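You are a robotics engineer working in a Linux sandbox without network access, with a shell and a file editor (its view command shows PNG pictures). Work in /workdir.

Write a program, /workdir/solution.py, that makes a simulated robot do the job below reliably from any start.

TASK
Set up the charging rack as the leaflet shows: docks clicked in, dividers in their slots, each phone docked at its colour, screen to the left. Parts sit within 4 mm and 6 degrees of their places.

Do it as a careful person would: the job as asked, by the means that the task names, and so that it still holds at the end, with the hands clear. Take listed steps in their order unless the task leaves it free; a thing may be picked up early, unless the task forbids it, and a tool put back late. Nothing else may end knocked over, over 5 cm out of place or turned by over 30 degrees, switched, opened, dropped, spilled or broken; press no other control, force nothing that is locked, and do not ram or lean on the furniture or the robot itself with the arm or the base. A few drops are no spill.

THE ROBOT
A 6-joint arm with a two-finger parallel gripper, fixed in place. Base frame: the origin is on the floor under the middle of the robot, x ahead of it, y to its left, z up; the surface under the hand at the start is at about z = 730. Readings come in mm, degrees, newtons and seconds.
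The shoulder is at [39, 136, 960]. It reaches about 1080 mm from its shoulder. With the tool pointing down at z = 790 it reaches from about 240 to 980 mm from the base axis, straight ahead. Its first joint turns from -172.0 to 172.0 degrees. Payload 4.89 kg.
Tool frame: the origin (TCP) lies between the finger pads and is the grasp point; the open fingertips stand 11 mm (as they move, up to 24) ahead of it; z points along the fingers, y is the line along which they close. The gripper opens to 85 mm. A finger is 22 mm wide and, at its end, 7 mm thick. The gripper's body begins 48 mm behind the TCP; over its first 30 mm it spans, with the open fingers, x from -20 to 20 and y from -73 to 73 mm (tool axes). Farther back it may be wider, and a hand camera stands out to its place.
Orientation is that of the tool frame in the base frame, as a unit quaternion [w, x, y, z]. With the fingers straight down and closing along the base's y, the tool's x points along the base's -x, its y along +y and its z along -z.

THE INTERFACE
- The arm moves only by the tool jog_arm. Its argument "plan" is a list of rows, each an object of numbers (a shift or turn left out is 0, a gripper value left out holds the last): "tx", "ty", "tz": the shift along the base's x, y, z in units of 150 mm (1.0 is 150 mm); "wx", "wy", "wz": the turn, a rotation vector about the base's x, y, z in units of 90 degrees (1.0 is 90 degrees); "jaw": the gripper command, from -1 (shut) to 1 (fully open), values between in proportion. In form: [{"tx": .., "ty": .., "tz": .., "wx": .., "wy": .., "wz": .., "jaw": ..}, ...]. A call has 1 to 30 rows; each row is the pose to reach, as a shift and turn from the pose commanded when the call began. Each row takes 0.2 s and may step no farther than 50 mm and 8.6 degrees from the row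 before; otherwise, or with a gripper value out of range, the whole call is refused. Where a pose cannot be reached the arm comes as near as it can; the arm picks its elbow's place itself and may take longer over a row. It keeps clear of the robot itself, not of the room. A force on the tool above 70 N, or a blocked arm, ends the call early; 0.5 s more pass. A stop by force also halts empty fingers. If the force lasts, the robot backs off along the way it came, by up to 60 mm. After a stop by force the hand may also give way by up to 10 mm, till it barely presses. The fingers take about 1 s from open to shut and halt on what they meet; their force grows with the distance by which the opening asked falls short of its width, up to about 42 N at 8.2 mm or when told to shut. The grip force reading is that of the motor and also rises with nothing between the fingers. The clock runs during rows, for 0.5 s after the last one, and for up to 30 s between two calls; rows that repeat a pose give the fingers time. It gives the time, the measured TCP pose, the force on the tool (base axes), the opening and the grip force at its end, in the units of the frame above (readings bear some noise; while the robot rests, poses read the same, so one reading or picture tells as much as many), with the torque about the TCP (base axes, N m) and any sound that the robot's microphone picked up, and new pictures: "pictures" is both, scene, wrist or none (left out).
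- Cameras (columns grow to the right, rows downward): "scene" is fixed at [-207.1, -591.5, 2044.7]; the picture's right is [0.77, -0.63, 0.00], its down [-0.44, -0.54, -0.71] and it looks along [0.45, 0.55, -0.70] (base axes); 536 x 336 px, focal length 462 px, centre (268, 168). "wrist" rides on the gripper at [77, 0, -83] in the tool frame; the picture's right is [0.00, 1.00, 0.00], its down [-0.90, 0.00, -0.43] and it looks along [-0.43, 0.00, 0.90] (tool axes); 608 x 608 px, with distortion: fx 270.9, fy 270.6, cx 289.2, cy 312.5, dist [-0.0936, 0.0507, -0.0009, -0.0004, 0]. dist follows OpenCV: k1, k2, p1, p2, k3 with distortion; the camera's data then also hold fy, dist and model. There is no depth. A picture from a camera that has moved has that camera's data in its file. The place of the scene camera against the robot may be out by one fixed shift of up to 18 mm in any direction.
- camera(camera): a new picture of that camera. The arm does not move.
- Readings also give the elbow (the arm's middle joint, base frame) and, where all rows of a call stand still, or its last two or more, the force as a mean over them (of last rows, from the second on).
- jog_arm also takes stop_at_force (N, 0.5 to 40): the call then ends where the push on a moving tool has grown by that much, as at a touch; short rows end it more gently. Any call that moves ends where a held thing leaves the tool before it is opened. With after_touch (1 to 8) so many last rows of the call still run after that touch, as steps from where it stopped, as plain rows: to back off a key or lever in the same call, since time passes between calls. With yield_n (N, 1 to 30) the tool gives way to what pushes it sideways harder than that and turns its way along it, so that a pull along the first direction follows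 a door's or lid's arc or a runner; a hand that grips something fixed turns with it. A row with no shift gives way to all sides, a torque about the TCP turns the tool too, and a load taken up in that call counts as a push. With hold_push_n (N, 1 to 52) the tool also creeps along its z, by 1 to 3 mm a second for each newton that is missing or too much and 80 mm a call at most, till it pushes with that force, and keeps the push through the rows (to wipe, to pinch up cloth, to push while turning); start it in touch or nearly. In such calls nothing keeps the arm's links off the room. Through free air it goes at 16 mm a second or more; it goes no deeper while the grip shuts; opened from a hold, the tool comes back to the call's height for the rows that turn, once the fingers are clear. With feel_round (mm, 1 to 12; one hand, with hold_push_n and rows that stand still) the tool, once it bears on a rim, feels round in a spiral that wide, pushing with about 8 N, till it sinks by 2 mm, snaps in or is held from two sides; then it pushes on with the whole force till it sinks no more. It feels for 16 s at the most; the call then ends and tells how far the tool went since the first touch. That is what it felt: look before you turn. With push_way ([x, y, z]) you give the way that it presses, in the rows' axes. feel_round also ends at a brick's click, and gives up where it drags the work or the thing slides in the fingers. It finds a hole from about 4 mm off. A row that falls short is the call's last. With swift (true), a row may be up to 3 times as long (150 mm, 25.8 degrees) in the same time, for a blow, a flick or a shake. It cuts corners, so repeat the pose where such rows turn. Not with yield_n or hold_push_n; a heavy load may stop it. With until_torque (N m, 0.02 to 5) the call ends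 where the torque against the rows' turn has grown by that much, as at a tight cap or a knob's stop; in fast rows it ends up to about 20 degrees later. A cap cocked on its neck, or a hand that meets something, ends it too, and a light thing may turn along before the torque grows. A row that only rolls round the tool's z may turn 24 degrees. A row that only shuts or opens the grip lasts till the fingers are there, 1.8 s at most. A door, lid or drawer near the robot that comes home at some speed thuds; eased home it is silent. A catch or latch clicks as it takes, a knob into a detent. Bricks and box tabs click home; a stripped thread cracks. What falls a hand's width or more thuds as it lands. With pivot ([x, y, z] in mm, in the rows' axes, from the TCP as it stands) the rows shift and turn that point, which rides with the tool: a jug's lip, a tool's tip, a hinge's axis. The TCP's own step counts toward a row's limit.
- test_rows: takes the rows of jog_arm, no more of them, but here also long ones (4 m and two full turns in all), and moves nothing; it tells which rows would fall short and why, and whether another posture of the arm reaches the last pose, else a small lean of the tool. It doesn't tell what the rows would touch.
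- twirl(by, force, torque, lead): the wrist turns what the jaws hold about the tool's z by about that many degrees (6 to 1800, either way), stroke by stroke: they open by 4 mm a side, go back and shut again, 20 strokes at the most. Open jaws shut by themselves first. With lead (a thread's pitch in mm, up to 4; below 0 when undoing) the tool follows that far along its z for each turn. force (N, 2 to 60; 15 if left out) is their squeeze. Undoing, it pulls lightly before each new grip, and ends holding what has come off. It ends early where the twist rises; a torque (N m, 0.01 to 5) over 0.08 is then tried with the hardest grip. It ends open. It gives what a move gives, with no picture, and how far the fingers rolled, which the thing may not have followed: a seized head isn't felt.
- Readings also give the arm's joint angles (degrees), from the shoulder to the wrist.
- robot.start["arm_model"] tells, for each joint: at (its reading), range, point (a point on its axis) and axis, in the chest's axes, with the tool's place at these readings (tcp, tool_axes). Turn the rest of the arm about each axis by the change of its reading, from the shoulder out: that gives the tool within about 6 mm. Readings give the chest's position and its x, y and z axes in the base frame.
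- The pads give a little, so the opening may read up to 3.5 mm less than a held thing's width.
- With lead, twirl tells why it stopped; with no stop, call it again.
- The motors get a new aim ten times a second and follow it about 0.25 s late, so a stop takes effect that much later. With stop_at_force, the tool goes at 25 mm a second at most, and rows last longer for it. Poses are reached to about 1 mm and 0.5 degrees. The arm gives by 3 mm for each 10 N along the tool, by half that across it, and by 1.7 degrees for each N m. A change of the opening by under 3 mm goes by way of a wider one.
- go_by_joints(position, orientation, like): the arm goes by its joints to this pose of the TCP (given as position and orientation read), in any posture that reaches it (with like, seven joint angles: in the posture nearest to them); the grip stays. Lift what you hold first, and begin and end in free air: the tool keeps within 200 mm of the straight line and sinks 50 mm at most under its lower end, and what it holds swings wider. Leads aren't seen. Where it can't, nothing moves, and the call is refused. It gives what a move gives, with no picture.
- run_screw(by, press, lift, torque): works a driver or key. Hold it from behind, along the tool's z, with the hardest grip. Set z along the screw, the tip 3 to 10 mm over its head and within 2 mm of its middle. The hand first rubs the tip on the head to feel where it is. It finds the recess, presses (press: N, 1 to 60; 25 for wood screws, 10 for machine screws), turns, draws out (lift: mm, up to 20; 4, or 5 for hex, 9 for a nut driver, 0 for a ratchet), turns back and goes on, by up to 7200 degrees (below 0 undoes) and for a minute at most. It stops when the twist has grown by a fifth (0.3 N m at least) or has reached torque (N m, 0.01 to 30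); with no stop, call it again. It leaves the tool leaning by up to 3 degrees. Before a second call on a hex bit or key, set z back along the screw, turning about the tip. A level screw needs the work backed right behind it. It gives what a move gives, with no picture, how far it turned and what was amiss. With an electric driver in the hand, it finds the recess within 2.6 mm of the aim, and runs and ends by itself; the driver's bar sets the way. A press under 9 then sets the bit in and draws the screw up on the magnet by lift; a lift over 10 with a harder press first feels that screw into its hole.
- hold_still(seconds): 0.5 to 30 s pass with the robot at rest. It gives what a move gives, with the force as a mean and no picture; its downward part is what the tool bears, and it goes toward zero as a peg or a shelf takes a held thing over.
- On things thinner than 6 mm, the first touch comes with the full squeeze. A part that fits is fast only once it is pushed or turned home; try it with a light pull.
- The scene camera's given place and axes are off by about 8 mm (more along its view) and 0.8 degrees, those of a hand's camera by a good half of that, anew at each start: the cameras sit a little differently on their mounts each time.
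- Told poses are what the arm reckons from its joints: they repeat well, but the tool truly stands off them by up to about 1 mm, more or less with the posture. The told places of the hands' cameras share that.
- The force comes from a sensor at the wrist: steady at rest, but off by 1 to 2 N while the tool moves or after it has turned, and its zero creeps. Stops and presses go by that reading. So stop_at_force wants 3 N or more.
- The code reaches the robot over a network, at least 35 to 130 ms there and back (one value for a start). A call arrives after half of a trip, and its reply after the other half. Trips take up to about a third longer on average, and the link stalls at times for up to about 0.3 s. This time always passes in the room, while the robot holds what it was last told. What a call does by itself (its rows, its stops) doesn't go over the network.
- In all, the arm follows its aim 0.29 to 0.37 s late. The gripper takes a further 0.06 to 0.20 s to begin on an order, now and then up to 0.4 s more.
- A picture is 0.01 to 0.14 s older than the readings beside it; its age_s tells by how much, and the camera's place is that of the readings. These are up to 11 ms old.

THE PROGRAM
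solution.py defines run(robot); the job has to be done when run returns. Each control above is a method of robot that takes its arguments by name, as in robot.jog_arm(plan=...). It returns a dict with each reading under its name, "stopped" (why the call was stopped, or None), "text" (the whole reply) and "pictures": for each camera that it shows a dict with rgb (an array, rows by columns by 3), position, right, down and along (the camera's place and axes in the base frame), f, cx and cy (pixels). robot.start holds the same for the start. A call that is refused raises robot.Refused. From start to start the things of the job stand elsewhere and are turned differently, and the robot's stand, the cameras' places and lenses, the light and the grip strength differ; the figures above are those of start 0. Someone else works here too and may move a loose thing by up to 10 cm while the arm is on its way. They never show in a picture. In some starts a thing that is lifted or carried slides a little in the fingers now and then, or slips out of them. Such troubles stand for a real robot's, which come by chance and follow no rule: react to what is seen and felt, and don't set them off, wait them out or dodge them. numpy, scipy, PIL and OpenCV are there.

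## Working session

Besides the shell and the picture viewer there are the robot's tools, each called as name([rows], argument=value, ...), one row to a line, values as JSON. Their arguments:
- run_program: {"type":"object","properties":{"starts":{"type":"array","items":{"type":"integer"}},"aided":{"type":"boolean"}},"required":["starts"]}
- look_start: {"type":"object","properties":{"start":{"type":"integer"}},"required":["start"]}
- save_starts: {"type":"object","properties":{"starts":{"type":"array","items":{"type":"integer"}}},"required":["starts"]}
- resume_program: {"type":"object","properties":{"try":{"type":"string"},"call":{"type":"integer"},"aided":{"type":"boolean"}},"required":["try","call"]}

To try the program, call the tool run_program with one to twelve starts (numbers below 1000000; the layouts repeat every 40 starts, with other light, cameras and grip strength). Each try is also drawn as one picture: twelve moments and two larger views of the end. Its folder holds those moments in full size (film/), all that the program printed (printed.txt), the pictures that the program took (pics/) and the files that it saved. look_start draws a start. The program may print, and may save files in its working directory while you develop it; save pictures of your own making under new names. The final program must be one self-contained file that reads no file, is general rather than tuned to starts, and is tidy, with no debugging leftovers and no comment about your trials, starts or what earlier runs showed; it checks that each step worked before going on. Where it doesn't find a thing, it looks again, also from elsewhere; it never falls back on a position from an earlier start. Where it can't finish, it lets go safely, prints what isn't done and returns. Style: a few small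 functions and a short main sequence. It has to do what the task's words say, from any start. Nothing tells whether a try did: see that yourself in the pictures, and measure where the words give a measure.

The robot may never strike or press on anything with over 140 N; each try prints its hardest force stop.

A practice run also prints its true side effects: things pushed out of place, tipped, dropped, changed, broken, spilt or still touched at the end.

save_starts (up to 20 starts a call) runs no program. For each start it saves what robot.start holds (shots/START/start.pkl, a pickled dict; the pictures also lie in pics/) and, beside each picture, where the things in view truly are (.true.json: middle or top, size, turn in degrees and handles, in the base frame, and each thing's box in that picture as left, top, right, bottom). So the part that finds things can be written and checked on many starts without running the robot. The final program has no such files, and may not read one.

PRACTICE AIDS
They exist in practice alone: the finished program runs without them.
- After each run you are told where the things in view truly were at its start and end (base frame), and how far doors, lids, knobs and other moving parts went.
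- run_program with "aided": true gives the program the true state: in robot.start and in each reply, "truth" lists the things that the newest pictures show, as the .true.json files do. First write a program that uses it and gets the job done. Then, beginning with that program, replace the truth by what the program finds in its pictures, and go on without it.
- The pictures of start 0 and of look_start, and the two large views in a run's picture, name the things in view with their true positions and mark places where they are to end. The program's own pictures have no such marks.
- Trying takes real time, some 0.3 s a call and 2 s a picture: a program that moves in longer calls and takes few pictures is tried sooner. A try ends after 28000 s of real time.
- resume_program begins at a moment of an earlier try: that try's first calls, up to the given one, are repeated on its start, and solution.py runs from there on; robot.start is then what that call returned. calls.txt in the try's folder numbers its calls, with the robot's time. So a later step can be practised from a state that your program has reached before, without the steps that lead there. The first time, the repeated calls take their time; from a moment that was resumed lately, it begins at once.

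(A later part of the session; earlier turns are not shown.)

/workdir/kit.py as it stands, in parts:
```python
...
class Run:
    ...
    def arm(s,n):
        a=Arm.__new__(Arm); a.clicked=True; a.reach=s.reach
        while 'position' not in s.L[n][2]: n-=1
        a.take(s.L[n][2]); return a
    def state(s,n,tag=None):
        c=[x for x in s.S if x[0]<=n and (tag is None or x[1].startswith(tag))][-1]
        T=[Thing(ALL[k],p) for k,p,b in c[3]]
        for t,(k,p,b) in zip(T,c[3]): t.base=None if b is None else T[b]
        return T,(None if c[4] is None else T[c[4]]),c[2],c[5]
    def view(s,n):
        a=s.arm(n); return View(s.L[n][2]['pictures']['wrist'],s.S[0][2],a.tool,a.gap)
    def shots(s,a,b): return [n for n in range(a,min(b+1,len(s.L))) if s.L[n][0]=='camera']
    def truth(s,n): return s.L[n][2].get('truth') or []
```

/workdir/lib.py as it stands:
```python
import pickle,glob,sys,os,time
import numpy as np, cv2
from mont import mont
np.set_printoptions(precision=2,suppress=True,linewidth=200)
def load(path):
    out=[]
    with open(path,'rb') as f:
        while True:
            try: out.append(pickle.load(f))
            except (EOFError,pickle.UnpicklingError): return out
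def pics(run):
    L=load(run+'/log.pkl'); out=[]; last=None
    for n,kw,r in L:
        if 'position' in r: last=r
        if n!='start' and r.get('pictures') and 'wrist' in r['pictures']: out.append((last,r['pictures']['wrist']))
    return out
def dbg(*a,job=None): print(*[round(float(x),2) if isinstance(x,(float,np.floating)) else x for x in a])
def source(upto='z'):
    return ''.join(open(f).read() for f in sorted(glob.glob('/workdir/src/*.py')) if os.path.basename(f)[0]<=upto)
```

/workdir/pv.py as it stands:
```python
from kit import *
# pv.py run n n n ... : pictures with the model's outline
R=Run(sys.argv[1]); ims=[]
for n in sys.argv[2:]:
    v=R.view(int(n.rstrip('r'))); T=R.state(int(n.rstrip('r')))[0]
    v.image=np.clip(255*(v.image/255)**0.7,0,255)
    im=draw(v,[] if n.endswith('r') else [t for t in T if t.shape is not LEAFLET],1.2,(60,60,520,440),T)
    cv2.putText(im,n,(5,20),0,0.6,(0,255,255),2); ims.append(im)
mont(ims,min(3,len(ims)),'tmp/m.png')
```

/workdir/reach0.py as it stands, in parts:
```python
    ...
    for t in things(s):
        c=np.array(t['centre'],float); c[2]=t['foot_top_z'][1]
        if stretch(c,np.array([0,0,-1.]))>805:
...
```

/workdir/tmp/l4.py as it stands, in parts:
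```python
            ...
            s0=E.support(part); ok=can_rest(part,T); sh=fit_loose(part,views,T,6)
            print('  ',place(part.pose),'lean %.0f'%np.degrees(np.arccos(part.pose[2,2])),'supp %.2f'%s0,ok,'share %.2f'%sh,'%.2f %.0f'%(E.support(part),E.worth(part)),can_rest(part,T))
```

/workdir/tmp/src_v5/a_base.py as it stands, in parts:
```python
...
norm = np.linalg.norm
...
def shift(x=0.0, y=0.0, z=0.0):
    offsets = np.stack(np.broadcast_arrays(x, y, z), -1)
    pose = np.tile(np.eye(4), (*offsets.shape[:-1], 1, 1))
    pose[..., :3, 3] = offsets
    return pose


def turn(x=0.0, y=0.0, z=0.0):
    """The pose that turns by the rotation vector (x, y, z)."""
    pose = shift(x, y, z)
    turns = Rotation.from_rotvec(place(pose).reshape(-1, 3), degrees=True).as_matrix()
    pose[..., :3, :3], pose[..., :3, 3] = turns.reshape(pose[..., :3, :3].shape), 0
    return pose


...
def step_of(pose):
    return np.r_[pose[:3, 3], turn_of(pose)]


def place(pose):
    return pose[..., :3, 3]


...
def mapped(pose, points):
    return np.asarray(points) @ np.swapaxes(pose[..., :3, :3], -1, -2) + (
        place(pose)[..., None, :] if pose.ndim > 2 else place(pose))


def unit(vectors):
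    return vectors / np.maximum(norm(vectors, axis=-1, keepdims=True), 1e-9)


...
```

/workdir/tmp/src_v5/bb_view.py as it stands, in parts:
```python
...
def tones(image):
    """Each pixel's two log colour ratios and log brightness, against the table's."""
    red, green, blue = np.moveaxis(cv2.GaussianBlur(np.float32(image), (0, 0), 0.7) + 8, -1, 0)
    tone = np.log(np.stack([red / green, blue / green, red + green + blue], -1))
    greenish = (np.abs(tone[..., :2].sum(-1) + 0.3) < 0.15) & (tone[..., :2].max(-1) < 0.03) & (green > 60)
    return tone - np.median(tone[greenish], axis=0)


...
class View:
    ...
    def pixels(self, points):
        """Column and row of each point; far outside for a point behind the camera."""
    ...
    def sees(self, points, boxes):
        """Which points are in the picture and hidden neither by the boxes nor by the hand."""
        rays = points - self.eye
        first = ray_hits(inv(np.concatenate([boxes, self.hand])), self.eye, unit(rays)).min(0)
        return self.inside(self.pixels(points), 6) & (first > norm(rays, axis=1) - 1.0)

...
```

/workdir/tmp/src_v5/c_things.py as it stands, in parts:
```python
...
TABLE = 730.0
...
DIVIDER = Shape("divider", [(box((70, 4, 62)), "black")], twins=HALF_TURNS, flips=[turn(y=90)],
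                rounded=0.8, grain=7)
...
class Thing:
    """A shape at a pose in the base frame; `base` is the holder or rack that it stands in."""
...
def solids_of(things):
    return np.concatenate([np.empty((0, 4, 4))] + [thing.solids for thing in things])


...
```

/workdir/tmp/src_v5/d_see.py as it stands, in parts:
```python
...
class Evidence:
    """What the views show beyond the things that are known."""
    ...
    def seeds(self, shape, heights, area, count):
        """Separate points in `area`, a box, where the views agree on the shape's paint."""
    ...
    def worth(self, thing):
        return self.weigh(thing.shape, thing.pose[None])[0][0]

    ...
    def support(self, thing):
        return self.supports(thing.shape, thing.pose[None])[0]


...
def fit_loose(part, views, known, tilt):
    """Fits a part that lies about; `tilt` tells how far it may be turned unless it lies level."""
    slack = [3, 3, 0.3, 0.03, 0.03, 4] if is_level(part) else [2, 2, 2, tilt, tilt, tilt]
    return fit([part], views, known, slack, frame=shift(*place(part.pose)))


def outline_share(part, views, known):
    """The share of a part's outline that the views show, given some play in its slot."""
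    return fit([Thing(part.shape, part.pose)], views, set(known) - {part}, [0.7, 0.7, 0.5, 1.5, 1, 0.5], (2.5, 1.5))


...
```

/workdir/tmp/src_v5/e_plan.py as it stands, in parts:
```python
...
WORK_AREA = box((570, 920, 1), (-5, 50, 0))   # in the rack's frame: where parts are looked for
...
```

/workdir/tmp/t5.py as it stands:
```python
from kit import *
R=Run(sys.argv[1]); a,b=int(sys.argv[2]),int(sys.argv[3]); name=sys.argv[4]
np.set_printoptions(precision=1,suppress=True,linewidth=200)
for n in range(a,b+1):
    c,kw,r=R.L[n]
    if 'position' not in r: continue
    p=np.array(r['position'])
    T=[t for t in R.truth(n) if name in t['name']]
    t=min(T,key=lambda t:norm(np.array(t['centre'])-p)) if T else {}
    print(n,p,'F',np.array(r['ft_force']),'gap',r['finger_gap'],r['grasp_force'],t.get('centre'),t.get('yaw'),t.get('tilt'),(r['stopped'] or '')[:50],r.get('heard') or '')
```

```bash
cd /workdir; echo ---93; grep "review divider\|TROUBLE\|loose" runs/022_start93/debug.txt | awk '/purple phone is not/{f=1} f' | head -24 | cut -c1-120; echo ---57;  grep -v "review \|followed\|candidate\|lead\|reviewed\|before pick" runs/022_start57/debug.txt | awk '/EMULATED DROP phone/{f=1} f' | cut -c1-170 | head -34
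```

```text
---93
[610 t=1762.3 cpu=556] TROUBLE the purple phone is not in the fingers
[633 t=1812.2 cpu=578] review divider [630.38 369.95 770.38] 0.7
[633 t=1812.2 cpu=578] review divider [630.46 319.95 770.32] 0.59
[633 t=1812.2 cpu=579] review divider [630.54 269.95 770.26] 0.67
[633 t=1812.2 cpu=580] review divider [630.63 219.95 770.21] 0.56
[633 t=1812.2 cpu=581] review divider [630.71 169.95 770.15] 0.13
[633 t=1812.2 cpu=582] review divider [630.21 469.95 770.49] 0.75
[633 t=1812.2 cpu=583] review divider [630.29 419.95 770.43] 0.72
[633 t=1812.2 cpu=597] loose purple phone [26959. 26870. 25641. 20798. 20726.  4367.]
[678 t=1952.7 cpu=613] review divider [630.38 369.95 770.38] 0.76
[678 t=1952.7 cpu=614] review divider [630.46 319.95 770.32] 0.68
[678 t=1952.7 cpu=614] review divider [630.54 269.95 770.26] 0.8
[678 t=1952.7 cpu=614] review divider [630.63 219.95 770.21] 0.51
[678 t=1952.7 cpu=614] review divider [630.71 169.95 770.15] -0.47
[678 t=1952.7 cpu=615] review divider [630.21 469.95 770.49] 0.73
[678 t=1952.7 cpu=615] review divider [630.29 419.95 770.43] 0.65
[678 t=1952.7 cpu=629] loose divider []
[686 t=1984.2 cpu=649] loose divider [18.]
[694 t=2019.2 cpu=674] loose divider [204. 128.]
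[702 t=2057.7 cpu=713] loose divider []
[710 t=2104.6 cpu=760] loose divider []
[718 t=2151.7 cpu=811] loose divider [431. 423. 389. 320.]
[718 t=2151.7 cpu=811] TROUBLE a divider is not to be seen
[732 t=2205.2 cpu=818] review divider [630.38 369.95 770.38] 0.78
---57
[605 t=1789.6 cpu=471] EMULATED DROP phone 0.51 [834.7 353.  912.6]
[607 t=1794.6 cpu=471] TROUBLE the green phone is not in the fingers
[630 t=1845.7 cpu=508] loose green phone [6257. 6217. 6085. 2434. 2433.]
[630 t=1845.7 cpu=508] flips [8756.34  453.78 8753.72  504.62]
[630 t=1845.7 cpu=515] grasp green phone [868.26 287.43 743.86] False 58.0 74.0 [  0.    20.49 -52.79] [-81.9    2.88 -16.51] [ 7.16  5.   -0.  ]
[633 t=1878.3 cpu=516] at pick green phone [868.25 287.25 744.09  89.95  19.15  -7.2 ] 0.51 0.57
[636 t=1884.5 cpu=516] gripped 48.3 [ 0.14  0.   -1.11  0.    0.17 -0.  ]
[638 t=1889.3 cpu=516] TROUBLE the green phone is not in the fingers
[661 t=1941.5 cpu=555] loose green phone [6950. 6856. 6834. 3947. 3866.]
[661 t=1941.5 cpu=555] flips [10821.68   527.46 10818.27   683.29]
[661 t=1941.5 cpu=570] grasp green phone [871.7  287.07 743.18] False 58.0 74.0 [  0.    17.72 -62.12] [102.67 -46.94  18.8 ] [118.89 -50.     0.  ]
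[665 t=1983.4 cpu=571] at pick green phone [871.84 287.58 743.32  89.93  17.04  -9.3 ] 0.75 0.54
[668 t=1989.8 cpu=571] gripped 48.3 [ 0.79  0.   -0.77  0.    0.03  0.  ]
[670 t=1994.6 cpu=571] TROUBLE the green phone is not in the fingers
[694 t=2042.9 cpu=593] loose green phone [6615. 6585. 6577. 2325. 2253.]
[694 t=2042.9 cpu=593] flips [10585.06   504.52 10580.78   676.11]
[694 t=2042.9 cpu=601] grasp green phone [867.39 281.1  743.69] False 58.0 74.0 [ 0.   18.08 69.08] [-94.75 -44.45 -20.78] [ 81.07 -45.    -0.  ]
[697 t=2069.1 cpu=602] at pick green phone [866.59 280.74 743.88  89.54  17.04 -12.5 ] 0.81 0.65
[700 t=2075.2 cpu=602] gripped 48.3 [-1.55  0.    0.97 -0.    0.08  0.  ]
[702 t=2080.0 cpu=602] TROUBLE the green phone is not in the fingers
[725 t=2125.6 cpu=622] loose green phone []
[733 t=2152.7 cpu=628] loose green phone []
[741 t=2174.6 cpu=643] loose green phone [7875. 7763. 7654.]
[741 t=2174.6 cpu=643] flips [11971.17   578.45 11951.42   684.55]
[741 t=2174.6 cpu=651] grasp green phone [865.75 284.11 743.57] False 58.0 66.0 [ 0.   20.49 52.79] [89.53  5.36 20.17] [0.36 5.   0.  ]
[744 t=2203.5 cpu=652] at pick green phone [865.07 283.96 744.07  89.5   16.07 -15.72] 0.68 0.63
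[747 t=2209.6 cpu=652] gripped 48.6 [-0.71  0.   -2.   -0.    0.11 -0.  ]
[749 t=2214.2 cpu=652] TROUBLE the green phone is not in the fingers
[772 t=2263.5 cpu=696] loose green phone [6650. 6643. 6636. 6522. 6522. 6483.]
[772 t=2263.5 cpu=696] flips [10270.57   485.74 10265.78   656.77]
[772 t=2263.5 cpu=709] grasp green phone [867.98 285.05 743.55] False 58.0 74.0 [ 0.   17.37 68.37] [-95.31 -44.27 -20.56] [ 80.43 -45.    -0.  ]
[775 t=2298.9 cpu=710] at pick green phone [867.49 284.69 743.66  89.48  16.41 -12.84] 0.81 0.65
[778 t=2304.9 cpu=710] gripped 48.3 [-1.46  0.    0.26 -0.   -0.16  0.  ]
[780 t=2309.9 cpu=710] TROUBLE the green phone is not in the fingers
```

```bash
cd /workdir && echo ---89;  grep -v "review [^d]\|followed\|candidate\|lead\|reviewed\|before pick" runs/022_start89/debug.txt | awk '/EMULATED DROP divider/{f=1} f' | cut -c1-150 | head -64
```

```text
---89
[280 t=743.6 cpu=169] EMULATED DROP divider 0.67 [594.4 318.2 885.4]
[282 t=748.2 cpu=169] TROUBLE the divider is not in the fingers
[301 t=787.5 cpu=185] review divider [579.86 468.56 770.27] 0.75
[301 t=787.5 cpu=186] review divider [637.71  10.71 765.7 ] 0.84
[301 t=787.5 cpu=187] review divider [669.28   5.51 765.69] 0.84
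[301 t=787.5 cpu=187] review divider [700.86   0.31 765.69] 0.84
[301 t=787.5 cpu=188] review divider [732.43  -4.9  765.69] 0.84
[301 t=787.5 cpu=189] review divider [764.01 -10.1  765.69] 0.86
[301 t=787.5 cpu=194] loose divider [16314. 16112. 16054.  7842.  7421.   387.]
[301 t=787.5 cpu=197] grasp divider [649.2  265.62 753.19] True 70.0 85.0 [ 0.   15.73 29.75] [ 53.4 -50.    0. ] [90.14 39.96 -0.03]
[303 t=810.7 cpu=198] at pick divider [649.24 264.99 753.04  34.99 106.4  106.4 ] 0.69 0.97
[306 t=816.7 cpu=198] gripped 70.0 [ 0.5   0.    0.24  0.    0.08 -0.  ]
[307 t=820.1 cpu=198] lifted 89.77 0.3 1.0
[309 t=831.7 cpu=198] lowered 5.0 [-0.86 -0.18 -0.95 -0.39  0.1  -0.  ] True
[311 t=837.2 cpu=198] lowered 5.0 [-0.73 -0.36 11.78  0.04 -0.13  0.08] True
[312 t=854.5 cpu=198] felt [-2.75 -2.19 11.61] 
[314 t=861.0 cpu=198] lowered 5.0 [ 0.74  0.55 11.73 -0.14 -0.11 -0.35] True
[315 t=878.2 cpu=198] felt [ 0.4  -0.18  9.93] 
[316 t=882.9 cpu=198] lowered 8.0 [-0.12 -0.67 10.05 -0.21  0.39  0.32] True
[318 t=888.5 cpu=199] lowered 5.0 [ 0.68  0.01 10.54  0.19  0.02  0.03] True
[319 t=905.7 cpu=199] felt [-3.58  0.78  9.59] 
[320 t=908.1 cpu=199] lowered 8.0 [-0.25  0.29  9.55 -0.21  0.07 -0.08] True
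[322 t=914.2 cpu=199] lowered 5.0 [ 0.33  0.06  9.61  0.3   0.07 -0.08] True
[323 t=931.4 cpu=199] felt [-3.97 -3.32  9.93] 
[324 t=934.7 cpu=199] lowered 8.0 [ 0.71 -0.36  9.88 -0.32  0.02  0.03] True
[326 t=940.6 cpu=199] lowered 5.0 [-0.38 -0.62  9.86  0.12  0.04 -0.15] True
[327 t=957.9 cpu=199] felt [-3.13  1.64  8.11] 
[328 t=960.0 cpu=199] lowered 8.0 [-0.29 -0.4   7.78 -0.32 -0.34 -0.02] True
[333 t=972.4 cpu=199] pressed 10 -11.52 True
[334 t=973.8 cpu=199] TROUBLE the divider does not go home
[353 t=1015.5 cpu=216] review divider [579.86 468.56 770.27] 0.67
[353 t=1015.5 cpu=217] review divider [637.71  10.71 765.7 ] 0.85
[353 t=1015.5 cpu=217] review divider [669.28   5.51 765.69] 0.86
[353 t=1015.5 cpu=218] review divider [700.86   0.31 765.69] 0.86
[353 t=1015.5 cpu=219] review divider [732.43  -4.9  765.69] 0.84
[353 t=1015.5 cpu=219] review divider [764.01 -10.1  765.69] 0.87
[353 t=1015.5 cpu=244] loose divider [184.]
[361 t=1061.8 cpu=279] loose divider [187. 172.  75.]
[361 t=1061.8 cpu=287] grasp divider [637.71  10.71 765.7 ] True 4.0 20.0 [ 0.   -0.   34.38] [-99.36   0.    -0.  ] [ 0.13  0.03 -0.04]
[364 t=1098.0 cpu=288] at pick divider [637.52  10.44 765.61   0.01   0.01  80.48] 0.75 0.89
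[367 t=1104.1 cpu=288] gripped 3.8 [-0.34  0.    0.19  0.   -0.01 -0.  ]
[368 t=1107.6 cpu=288] lifted 0.16 0.18 -0.01
[370 t=1117.2 cpu=289] lowered 5.0 [-0.18  1.2   9.91  0.19 -0.39 -0.47] True
[372 t=1122.2 cpu=289] lowered 5.0 [-0.55  0.03 17.1  -0.04 -0.04  0.1 ] True
[373 t=1129.0 cpu=289] felt [ 0.99 -2.45  2.7 ] stopped in row 2: it sank and bears again, or is held from two sides; the commanded pose is now the me
[374 t=1132.3 cpu=289] lowered 8.0 [-0.17  0.14  2.6   0.31 -0.16 -0.13] True
[379 t=1142.8 cpu=289] pressed 10 -10.72 True
[380 t=1144.1 cpu=289] TROUBLE the divider does not go home
[399 t=1183.2 cpu=304] review divider [579.86 468.56 770.27] 0.7
[399 t=1183.2 cpu=305] review divider [669.08   5.15 765.6 ] 0.84
[399 t=1183.2 cpu=306] review divider [700.64  -0.15 765.59] 0.85
[399 t=1183.2 cpu=306] review divider [732.2   -5.44 765.59] 0.83
[399 t=1183.2 cpu=307] review divider [763.76 -10.73 765.58] 0.87
[399 t=1183.2 cpu=308] review divider [824.11 479.74 773.13] 0.23
[399 t=1183.2 cpu=334] loose divider [2990. 2864.  368.]
[399 t=1183.2 cpu=360] loose divider [2990. 2864.  368.]
[407 t=1229.2 cpu=388] loose divider [3936. 3294. 3043. 2763.  458.]
[407 t=1229.2 cpu=416] loose divider [3936. 3294. 3043. 2763.  458.]
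[415 t=1275.7 cpu=456] loose divider [561. 102.  88.]
[415 t=1275.7 cpu=484] loose divider [561.]
[421 t=1318.2 cpu=521] loose divider [4462. 4083. 3776. 3316.  554.]
[429 t=1365.8 cpu=572] loose divider [4060. 3431. 3395.  565.]
[435 t=1409.8 cpu=633] loose divider [3728. 3528. 3322.  778.]
[435 t=1409.8 cpu=640] grasp divider [669.08   5.15 765.6 ] True 4.0 20.0 [ 0.   -0.   34.38] [-99.52   0.    -0.01] [ 0.13  0.03 -0.04]
```

```bash
cd /workdir && cat > tmp/t6.py <<'E'
# t6.py RUN a b x y : truth of the divider nearest to a point
from kit import *
R=Run(sys.argv[1]); np.set_printoptions(precision=1,suppress=True,linewidth=200)
p=np.array([float(x) for x in sys.argv[4:6]])
for n in range(int(sys.argv[2]),int(sys.argv[3])+1):
    if R.L[n][0]=='camera': continue
    a=R.arm(n); T=[t for t in R.truth(n) if 'divider' in t['name'] and norm(np.array(t['centre'][:2])-p)<float(sys.argv[6])]
    print(n,place(a.tool),'gap',a.gap,np.array(R.L[n][2]['ft_force']),[(*map(int,t['centre']),int(t['yaw']),t['tilt']) for t in T])
E
./py tmp/t6.py 022_start89 304 335 580 410 45 | cut -c1-130; ./py pv.py 022_start89 303 347 353 ; cp tmp/m.png tmp/m1.png; ./py pv.py 022_start57 633 665 697; cp tmp/m.png tmp/m2.png; ./py tmp/t5.py 022_start57 633 637 green | cut -c1-120
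```

```text
304 [682.9 310.6 791.1] gap 84.7 [ 3.8 -0.8 -2.6] []
305 [666.4 288.6 768.8] gap 84.7 [-0.1  0.7  0. ] []
306 [666.5 288.6 769. ] gap 70.0 [0.4 0.8 0.8] []
307 [666.9 288.7 810.4] gap 70.0 [ 0.  -0.5 -0.5] []
308 [579.6 395.4 841.8] gap 70.0 [ 0.1 -3.4  3.5] [(580, 412, 814, -87, 1)]
309 [580.8 395.6 810.5] gap 70.0 [ 0.  -0.5  1.1] [(581, 412, 783, -87, 1)]
310 [579.3 402.3 813.7] gap 70.0 [ 0.7 -0.1 -0.7] [(579, 419, 786, -87, 1)]
311 [580.8 403.  810.4] gap 70.0 [-0.8  0.1  0.5] [(580, 419, 783, -87, 1)]
312 [577.9 400.4 810.2] gap 70.0 [0.3 1.6 5.2] [(577, 415, 783, -85, 7)]
313 [579.6 402.2 811.7] gap 70.0 [-0.2 -0.2 -0.8] [(579, 416, 785, -86, 7)]
314 [579.2 402.  810.3] gap 70.0 [ 0.1 -0.1  2. ] [(579, 416, 783, -88, 7)]
315 [579.6 402.2 808.4] gap 70.0 [-0.2  2.5  6.3] [(580, 414, 782, -91, 14)]
316 [580.4 403.  808.6] gap 70.0 [0.5 1.1 1.8] [(580, 414, 782, -88, 14)]
317 [583.  401.6 813.1] gap 70.0 [-0.8  3.4  0.1] [(583, 414, 787, -87, 13)]
318 [582.3 402.7 809.2] gap 70.0 [ 0.6 -0.3  0.7] [(582, 415, 783, -88, 12)]
319 [579.4 403.4 808.2] gap 70.0 [-0.3 -0.2  5. ] [(580, 415, 782, -89, 14)]
320 [579.6 403.  808.1] gap 70.0 [ 0.1 -0.3  1.5] [(580, 415, 782, -89, 14)]
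321 [577.3 402.8 814.1] gap 70.0 [ 0.   0.5 -0.5] [(577, 414, 788, -88, 14)]
322 [576.6 402.7 808.3] gap 70.0 [ 0.2 -0.1  0.4] [(577, 414, 782, -89, 15)]
323 [573.2 399.4 808.6] gap 70.0 [ 1.7 -1.   4.9] [(573, 412, 783, -88, 10)]
324 [572.3 399.5 808.4] gap 70.0 [ 0.5 -1.   0.8] [(572, 412, 783, -89, 11)]
325 [579.5 405.3 813.1] gap 70.0 [-0.7  0.4  0.1] [(579, 418, 787, -89, 11)]
326 [580.3 406.3 808.5] gap 70.0 [-0.1  0.4  0.4] [(580, 419, 783, -89, 11)]
327 [576.8 407.4 806.8] gap 70.0 [-1.2 -1.4  3.4] [(577, 417, 782, -89, 18)]
328 [577.3 407.5 806.3] gap 70.0 [-0.4  0.1  1.7] [(577, 417, 782, -89, 19)]
329 [577.3 407.5 806.3] gap 84.7 [-0.2  0.   0.3] [(577, 429, 773, -90, 50)]
330 [577.9 372.2 847.8] gap 84.7 [ 0.9  0.5 -0.1] [(577, 429, 773, -90, 50)]
331 [578.  372.2 847.8] gap 0.0 [ 0.9  0.6 -0.1] [(577, 429, 773, -90, 50)]
332 [579.5 418.9 842.1] gap 0.0 [ 1.7  0.8 -2.3] [(577, 429, 773, -90, 50)]
333 [580.1 418.7 814. ] gap 0.0 [-0.6 -0.8  0.3] [(577, 429, 773, -90, 50)]
334 [579.9 418.5 850.6] gap 0.0 [-0.6  0.   0.7] [(577, 429, 773, -90, 50)]
335 [579.9 418.5 850.6] gap 84.7 [-0.6 -0.1  0.2] [(577, 429, 773, -90, 50)]
634 [865.7 340.5 801.3] F [-1.1 -0.7  0.1] gap 74.1 0.0 None None None  
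635 [864.2 339.4 766.5] F [0.5 0.  0.4] gap 74.1 0.0 None None None  
636 [863.7 339.4 767.3] F [0.2 0.2 3.3] gap 48.3 0.7 None None None  
637 [863.4 339.3 765.9] F [ 0.4 -0.3  0.3] gap 74.5 0.1 None None None  
```

View /workdir/tmp/m1.png

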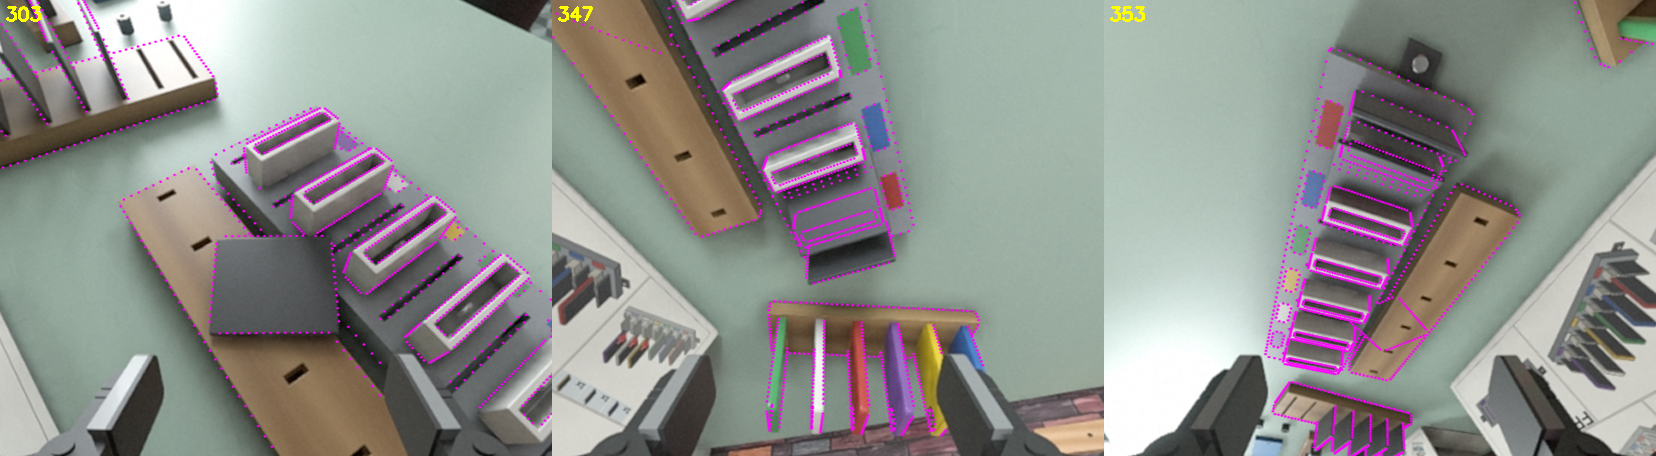

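View /workdir/tmp/m2.png

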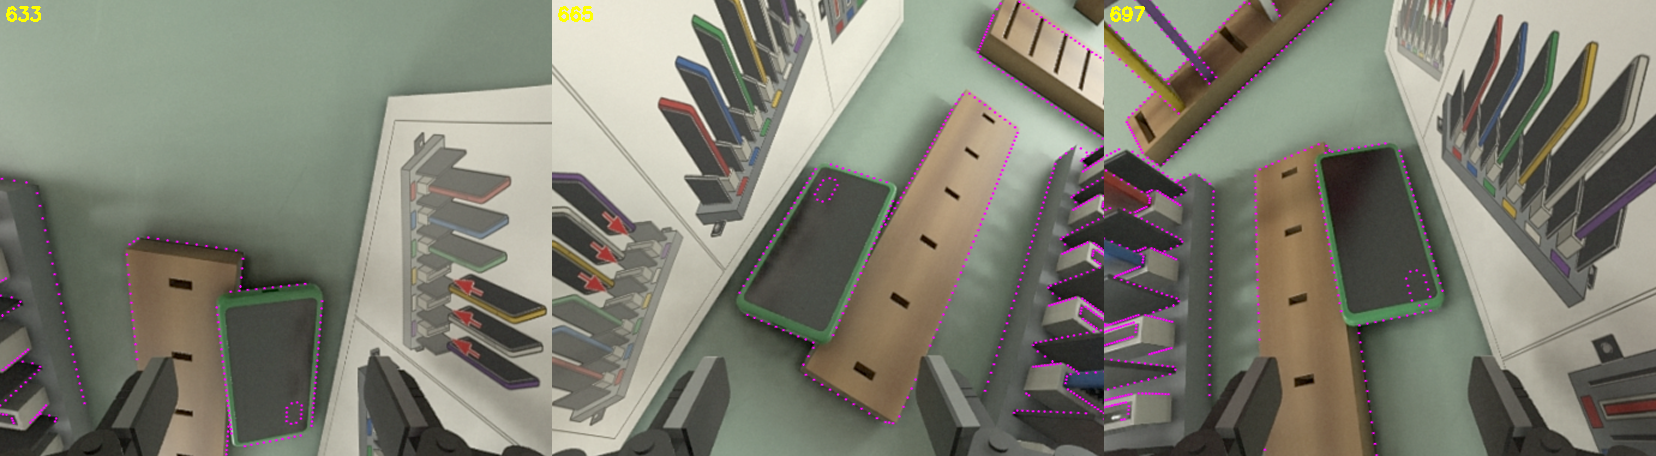

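```bash
cd /workdir && cat > tmp/g4.py <<'E'
import os; os.environ['UPTO']='z'
from kit import *
import kit
kit.dbg=lambda *a,**k:None
np.set_printoptions(precision=2,suppress=True,linewidth=200)
def report(views,known,c):
    for v in views:
        ev=Evidence([v],known); p=mapped(c.pose,[(x,0,z) for x in(-20,0,20) for z in (0,12,24)]); ok=v.sees(p,solids_of(known)); uv=v.pixels(p[ok]).round().astype(int)
        print('  %.2f %6.0f'%(ev.support(c),ev.worth(c)),'cos %.2f'%(unit(v.eye-place(c.pose))@c.pose[:3,1]),np.median(tones(v.image)[uv[:,1],uv[:,0]],0) if ok.any() else '', 'share %.2f'%outline_share(c,[v],known))
    ev=Evidence(views,known); print('all',ev.support(c),ev.worth(c),outline_share(c,views,known))
R=Run('022_start93'); T=R.state(633,'reviewed')[0]; c=[t for t in T if t.shape is DIVIDER and abs(t.pose[1,3]-170)<3][0]
T=R.state(718,'reviewed')[0]
report([R.view(k) for k in R.shots(664,678)],T,c); del R
R=Run('022_start89'); T=R.state(361,'reviewed')[0]; T=[t for t in T if t.base or t.shape is not DIVIDER]
c=Thing(DIVIDER,shift(577,428.3,773)@turn(x=-50)); views=[R.view(k) for k in R.shots(336,353)]
print(fit_loose(c,views,T,3),step_of(c.pose)); report(views,T,c)
ev=Evidence(views,T); print(ev.seeds(DIVIDER, TABLE + np.array([4, 15, 30, 50, 75]), T[0].pose@WORK_AREA, 12).round().tolist()); del R
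R=Run('022_start57')
for n in range(607,790):
    g=[t for t in R.truth(n) if 'green' in t['name']]
    if g and R.L[n][0]=='camera': print(n,g[0]['centre'],g[0]['yaw'],g[0]['tilt'],g[0]['foot_top_z'])
E
./py tmp/g4.py | head -50
```

```text
  -0.68   -588 cos 0.32 [ 0.06  0.12 -0.25] share 0.33
  0.00      0 cos -0.40  share 0.00
  0.29     41 cos -0.35  share 0.00
  0.00      0 cos -0.66  share 0.00
  0.00      0 cos -0.75  share 0.00
  0.00      0 cos -0.23  share 0.00
  -0.24   -119 cos 0.27 [ 0.05  0.13 -0.58] share 0.40
all -0.47408143809746794 -665.4809915468649 0.3163265306122449
0.23183391003460208 [577.07 426.92 772.16 -50.61   0.97  -0.13]
  0.00      0 cos -0.97  share 0.00
  -0.00     -0 cos -0.98 [ 0.11  0.14 -0.24] share 0.06
  0.31    263 cos -0.90 [ 0.09  0.12 -0.45] share 0.13
  -0.03    -59 cos -0.82 [0.09 0.14 0.02] share 0.03
  0.09     55 cos -0.58 [ 0.09  0.13 -0.32] share 0.10
  0.25    580 cos -0.97 [ 0.1   0.13 -0.5 ] share 0.28
  -0.03   -101 cos -0.80 [ 0.09  0.13 -0.26] share 0.19
  0.70   1646 cos -0.64 [ 0.1   0.13 -0.69] share 0.52
  0.23    425 cos -0.45 [ 0.09  0.12 -0.43] share 0.33
all 0.21971050341633247 2808.9200387374585 0.22945205479452055
[[581.0, 496.0, 734.0], [601.0, 408.0, 760.0], [737.0, 828.0, 805.0], [821.0, 408.0, 805.0], [833.0, -16.0, 734.0], [661.0, 652.0, 734.0], [613.0, 664.0, 745.0], [581.0, 140.0, 734.0], [633.0, 224.0, 734.0], [633.0, -92.0, 805.0], [577.0, 212.0, 760.0], [829.0, 328.0, 805.0]]
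```

```bash
cd /workdir; ls; wc -l src/*.py dev.py build.py; cat build.py
```

```text
ba0.py
build.py
dev.py
exp1.py
exp_head.py
geo0.py
kit.py
lib.py
mont.py
pics
pv.py
py
reach0.py
runs
shots
show.py
solution.py
src
start0
tmp
tr.py
  130 src/a_base.py
  157 src/b_arm.py
  100 src/bb_view.py
  129 src/c_things.py
  382 src/d_see.py
  174 src/e_plan.py
  395 src/z_job.py
   64 dev.py
   16 build.py
 1547 total
import sys,glob,re
# usage: build.py [final | dev | exp FILE] [resume_log n]
mode=sys.argv[1] if len(sys.argv)>1 else 'dev'
files=sorted(glob.glob('/workdir/src/*.py'))
rest=sys.argv[2:]
if mode=='exp': files=[f for f in files if not f.endswith('z_job.py') or 'withjob' in open(rest[0]).read()]+[rest[0]]; rest=rest[1:]
t=''.join(open(f).read() for f in files)
if mode=='final':
    t=re.sub(r'(?m)^\s*dbg\(.*\)\n','',t) if False else ''.join(l for l in t.splitlines(True) if not l.lstrip().startswith('dbg('))
else:
    d=open('/workdir/dev.py').read()
    if rest: d=d.replace('_RESUME=None',f'_RESUME=({rest[0]!r},{int(rest[1])})')
    import os
    if os.environ.get('DROPS'): d=d.replace('_DROPS=None','_DROPS='+os.environ['DROPS'])
    t+=d
open('/workdir/solution.py','w').write(t); print(len(t.splitlines()),'lines')
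```

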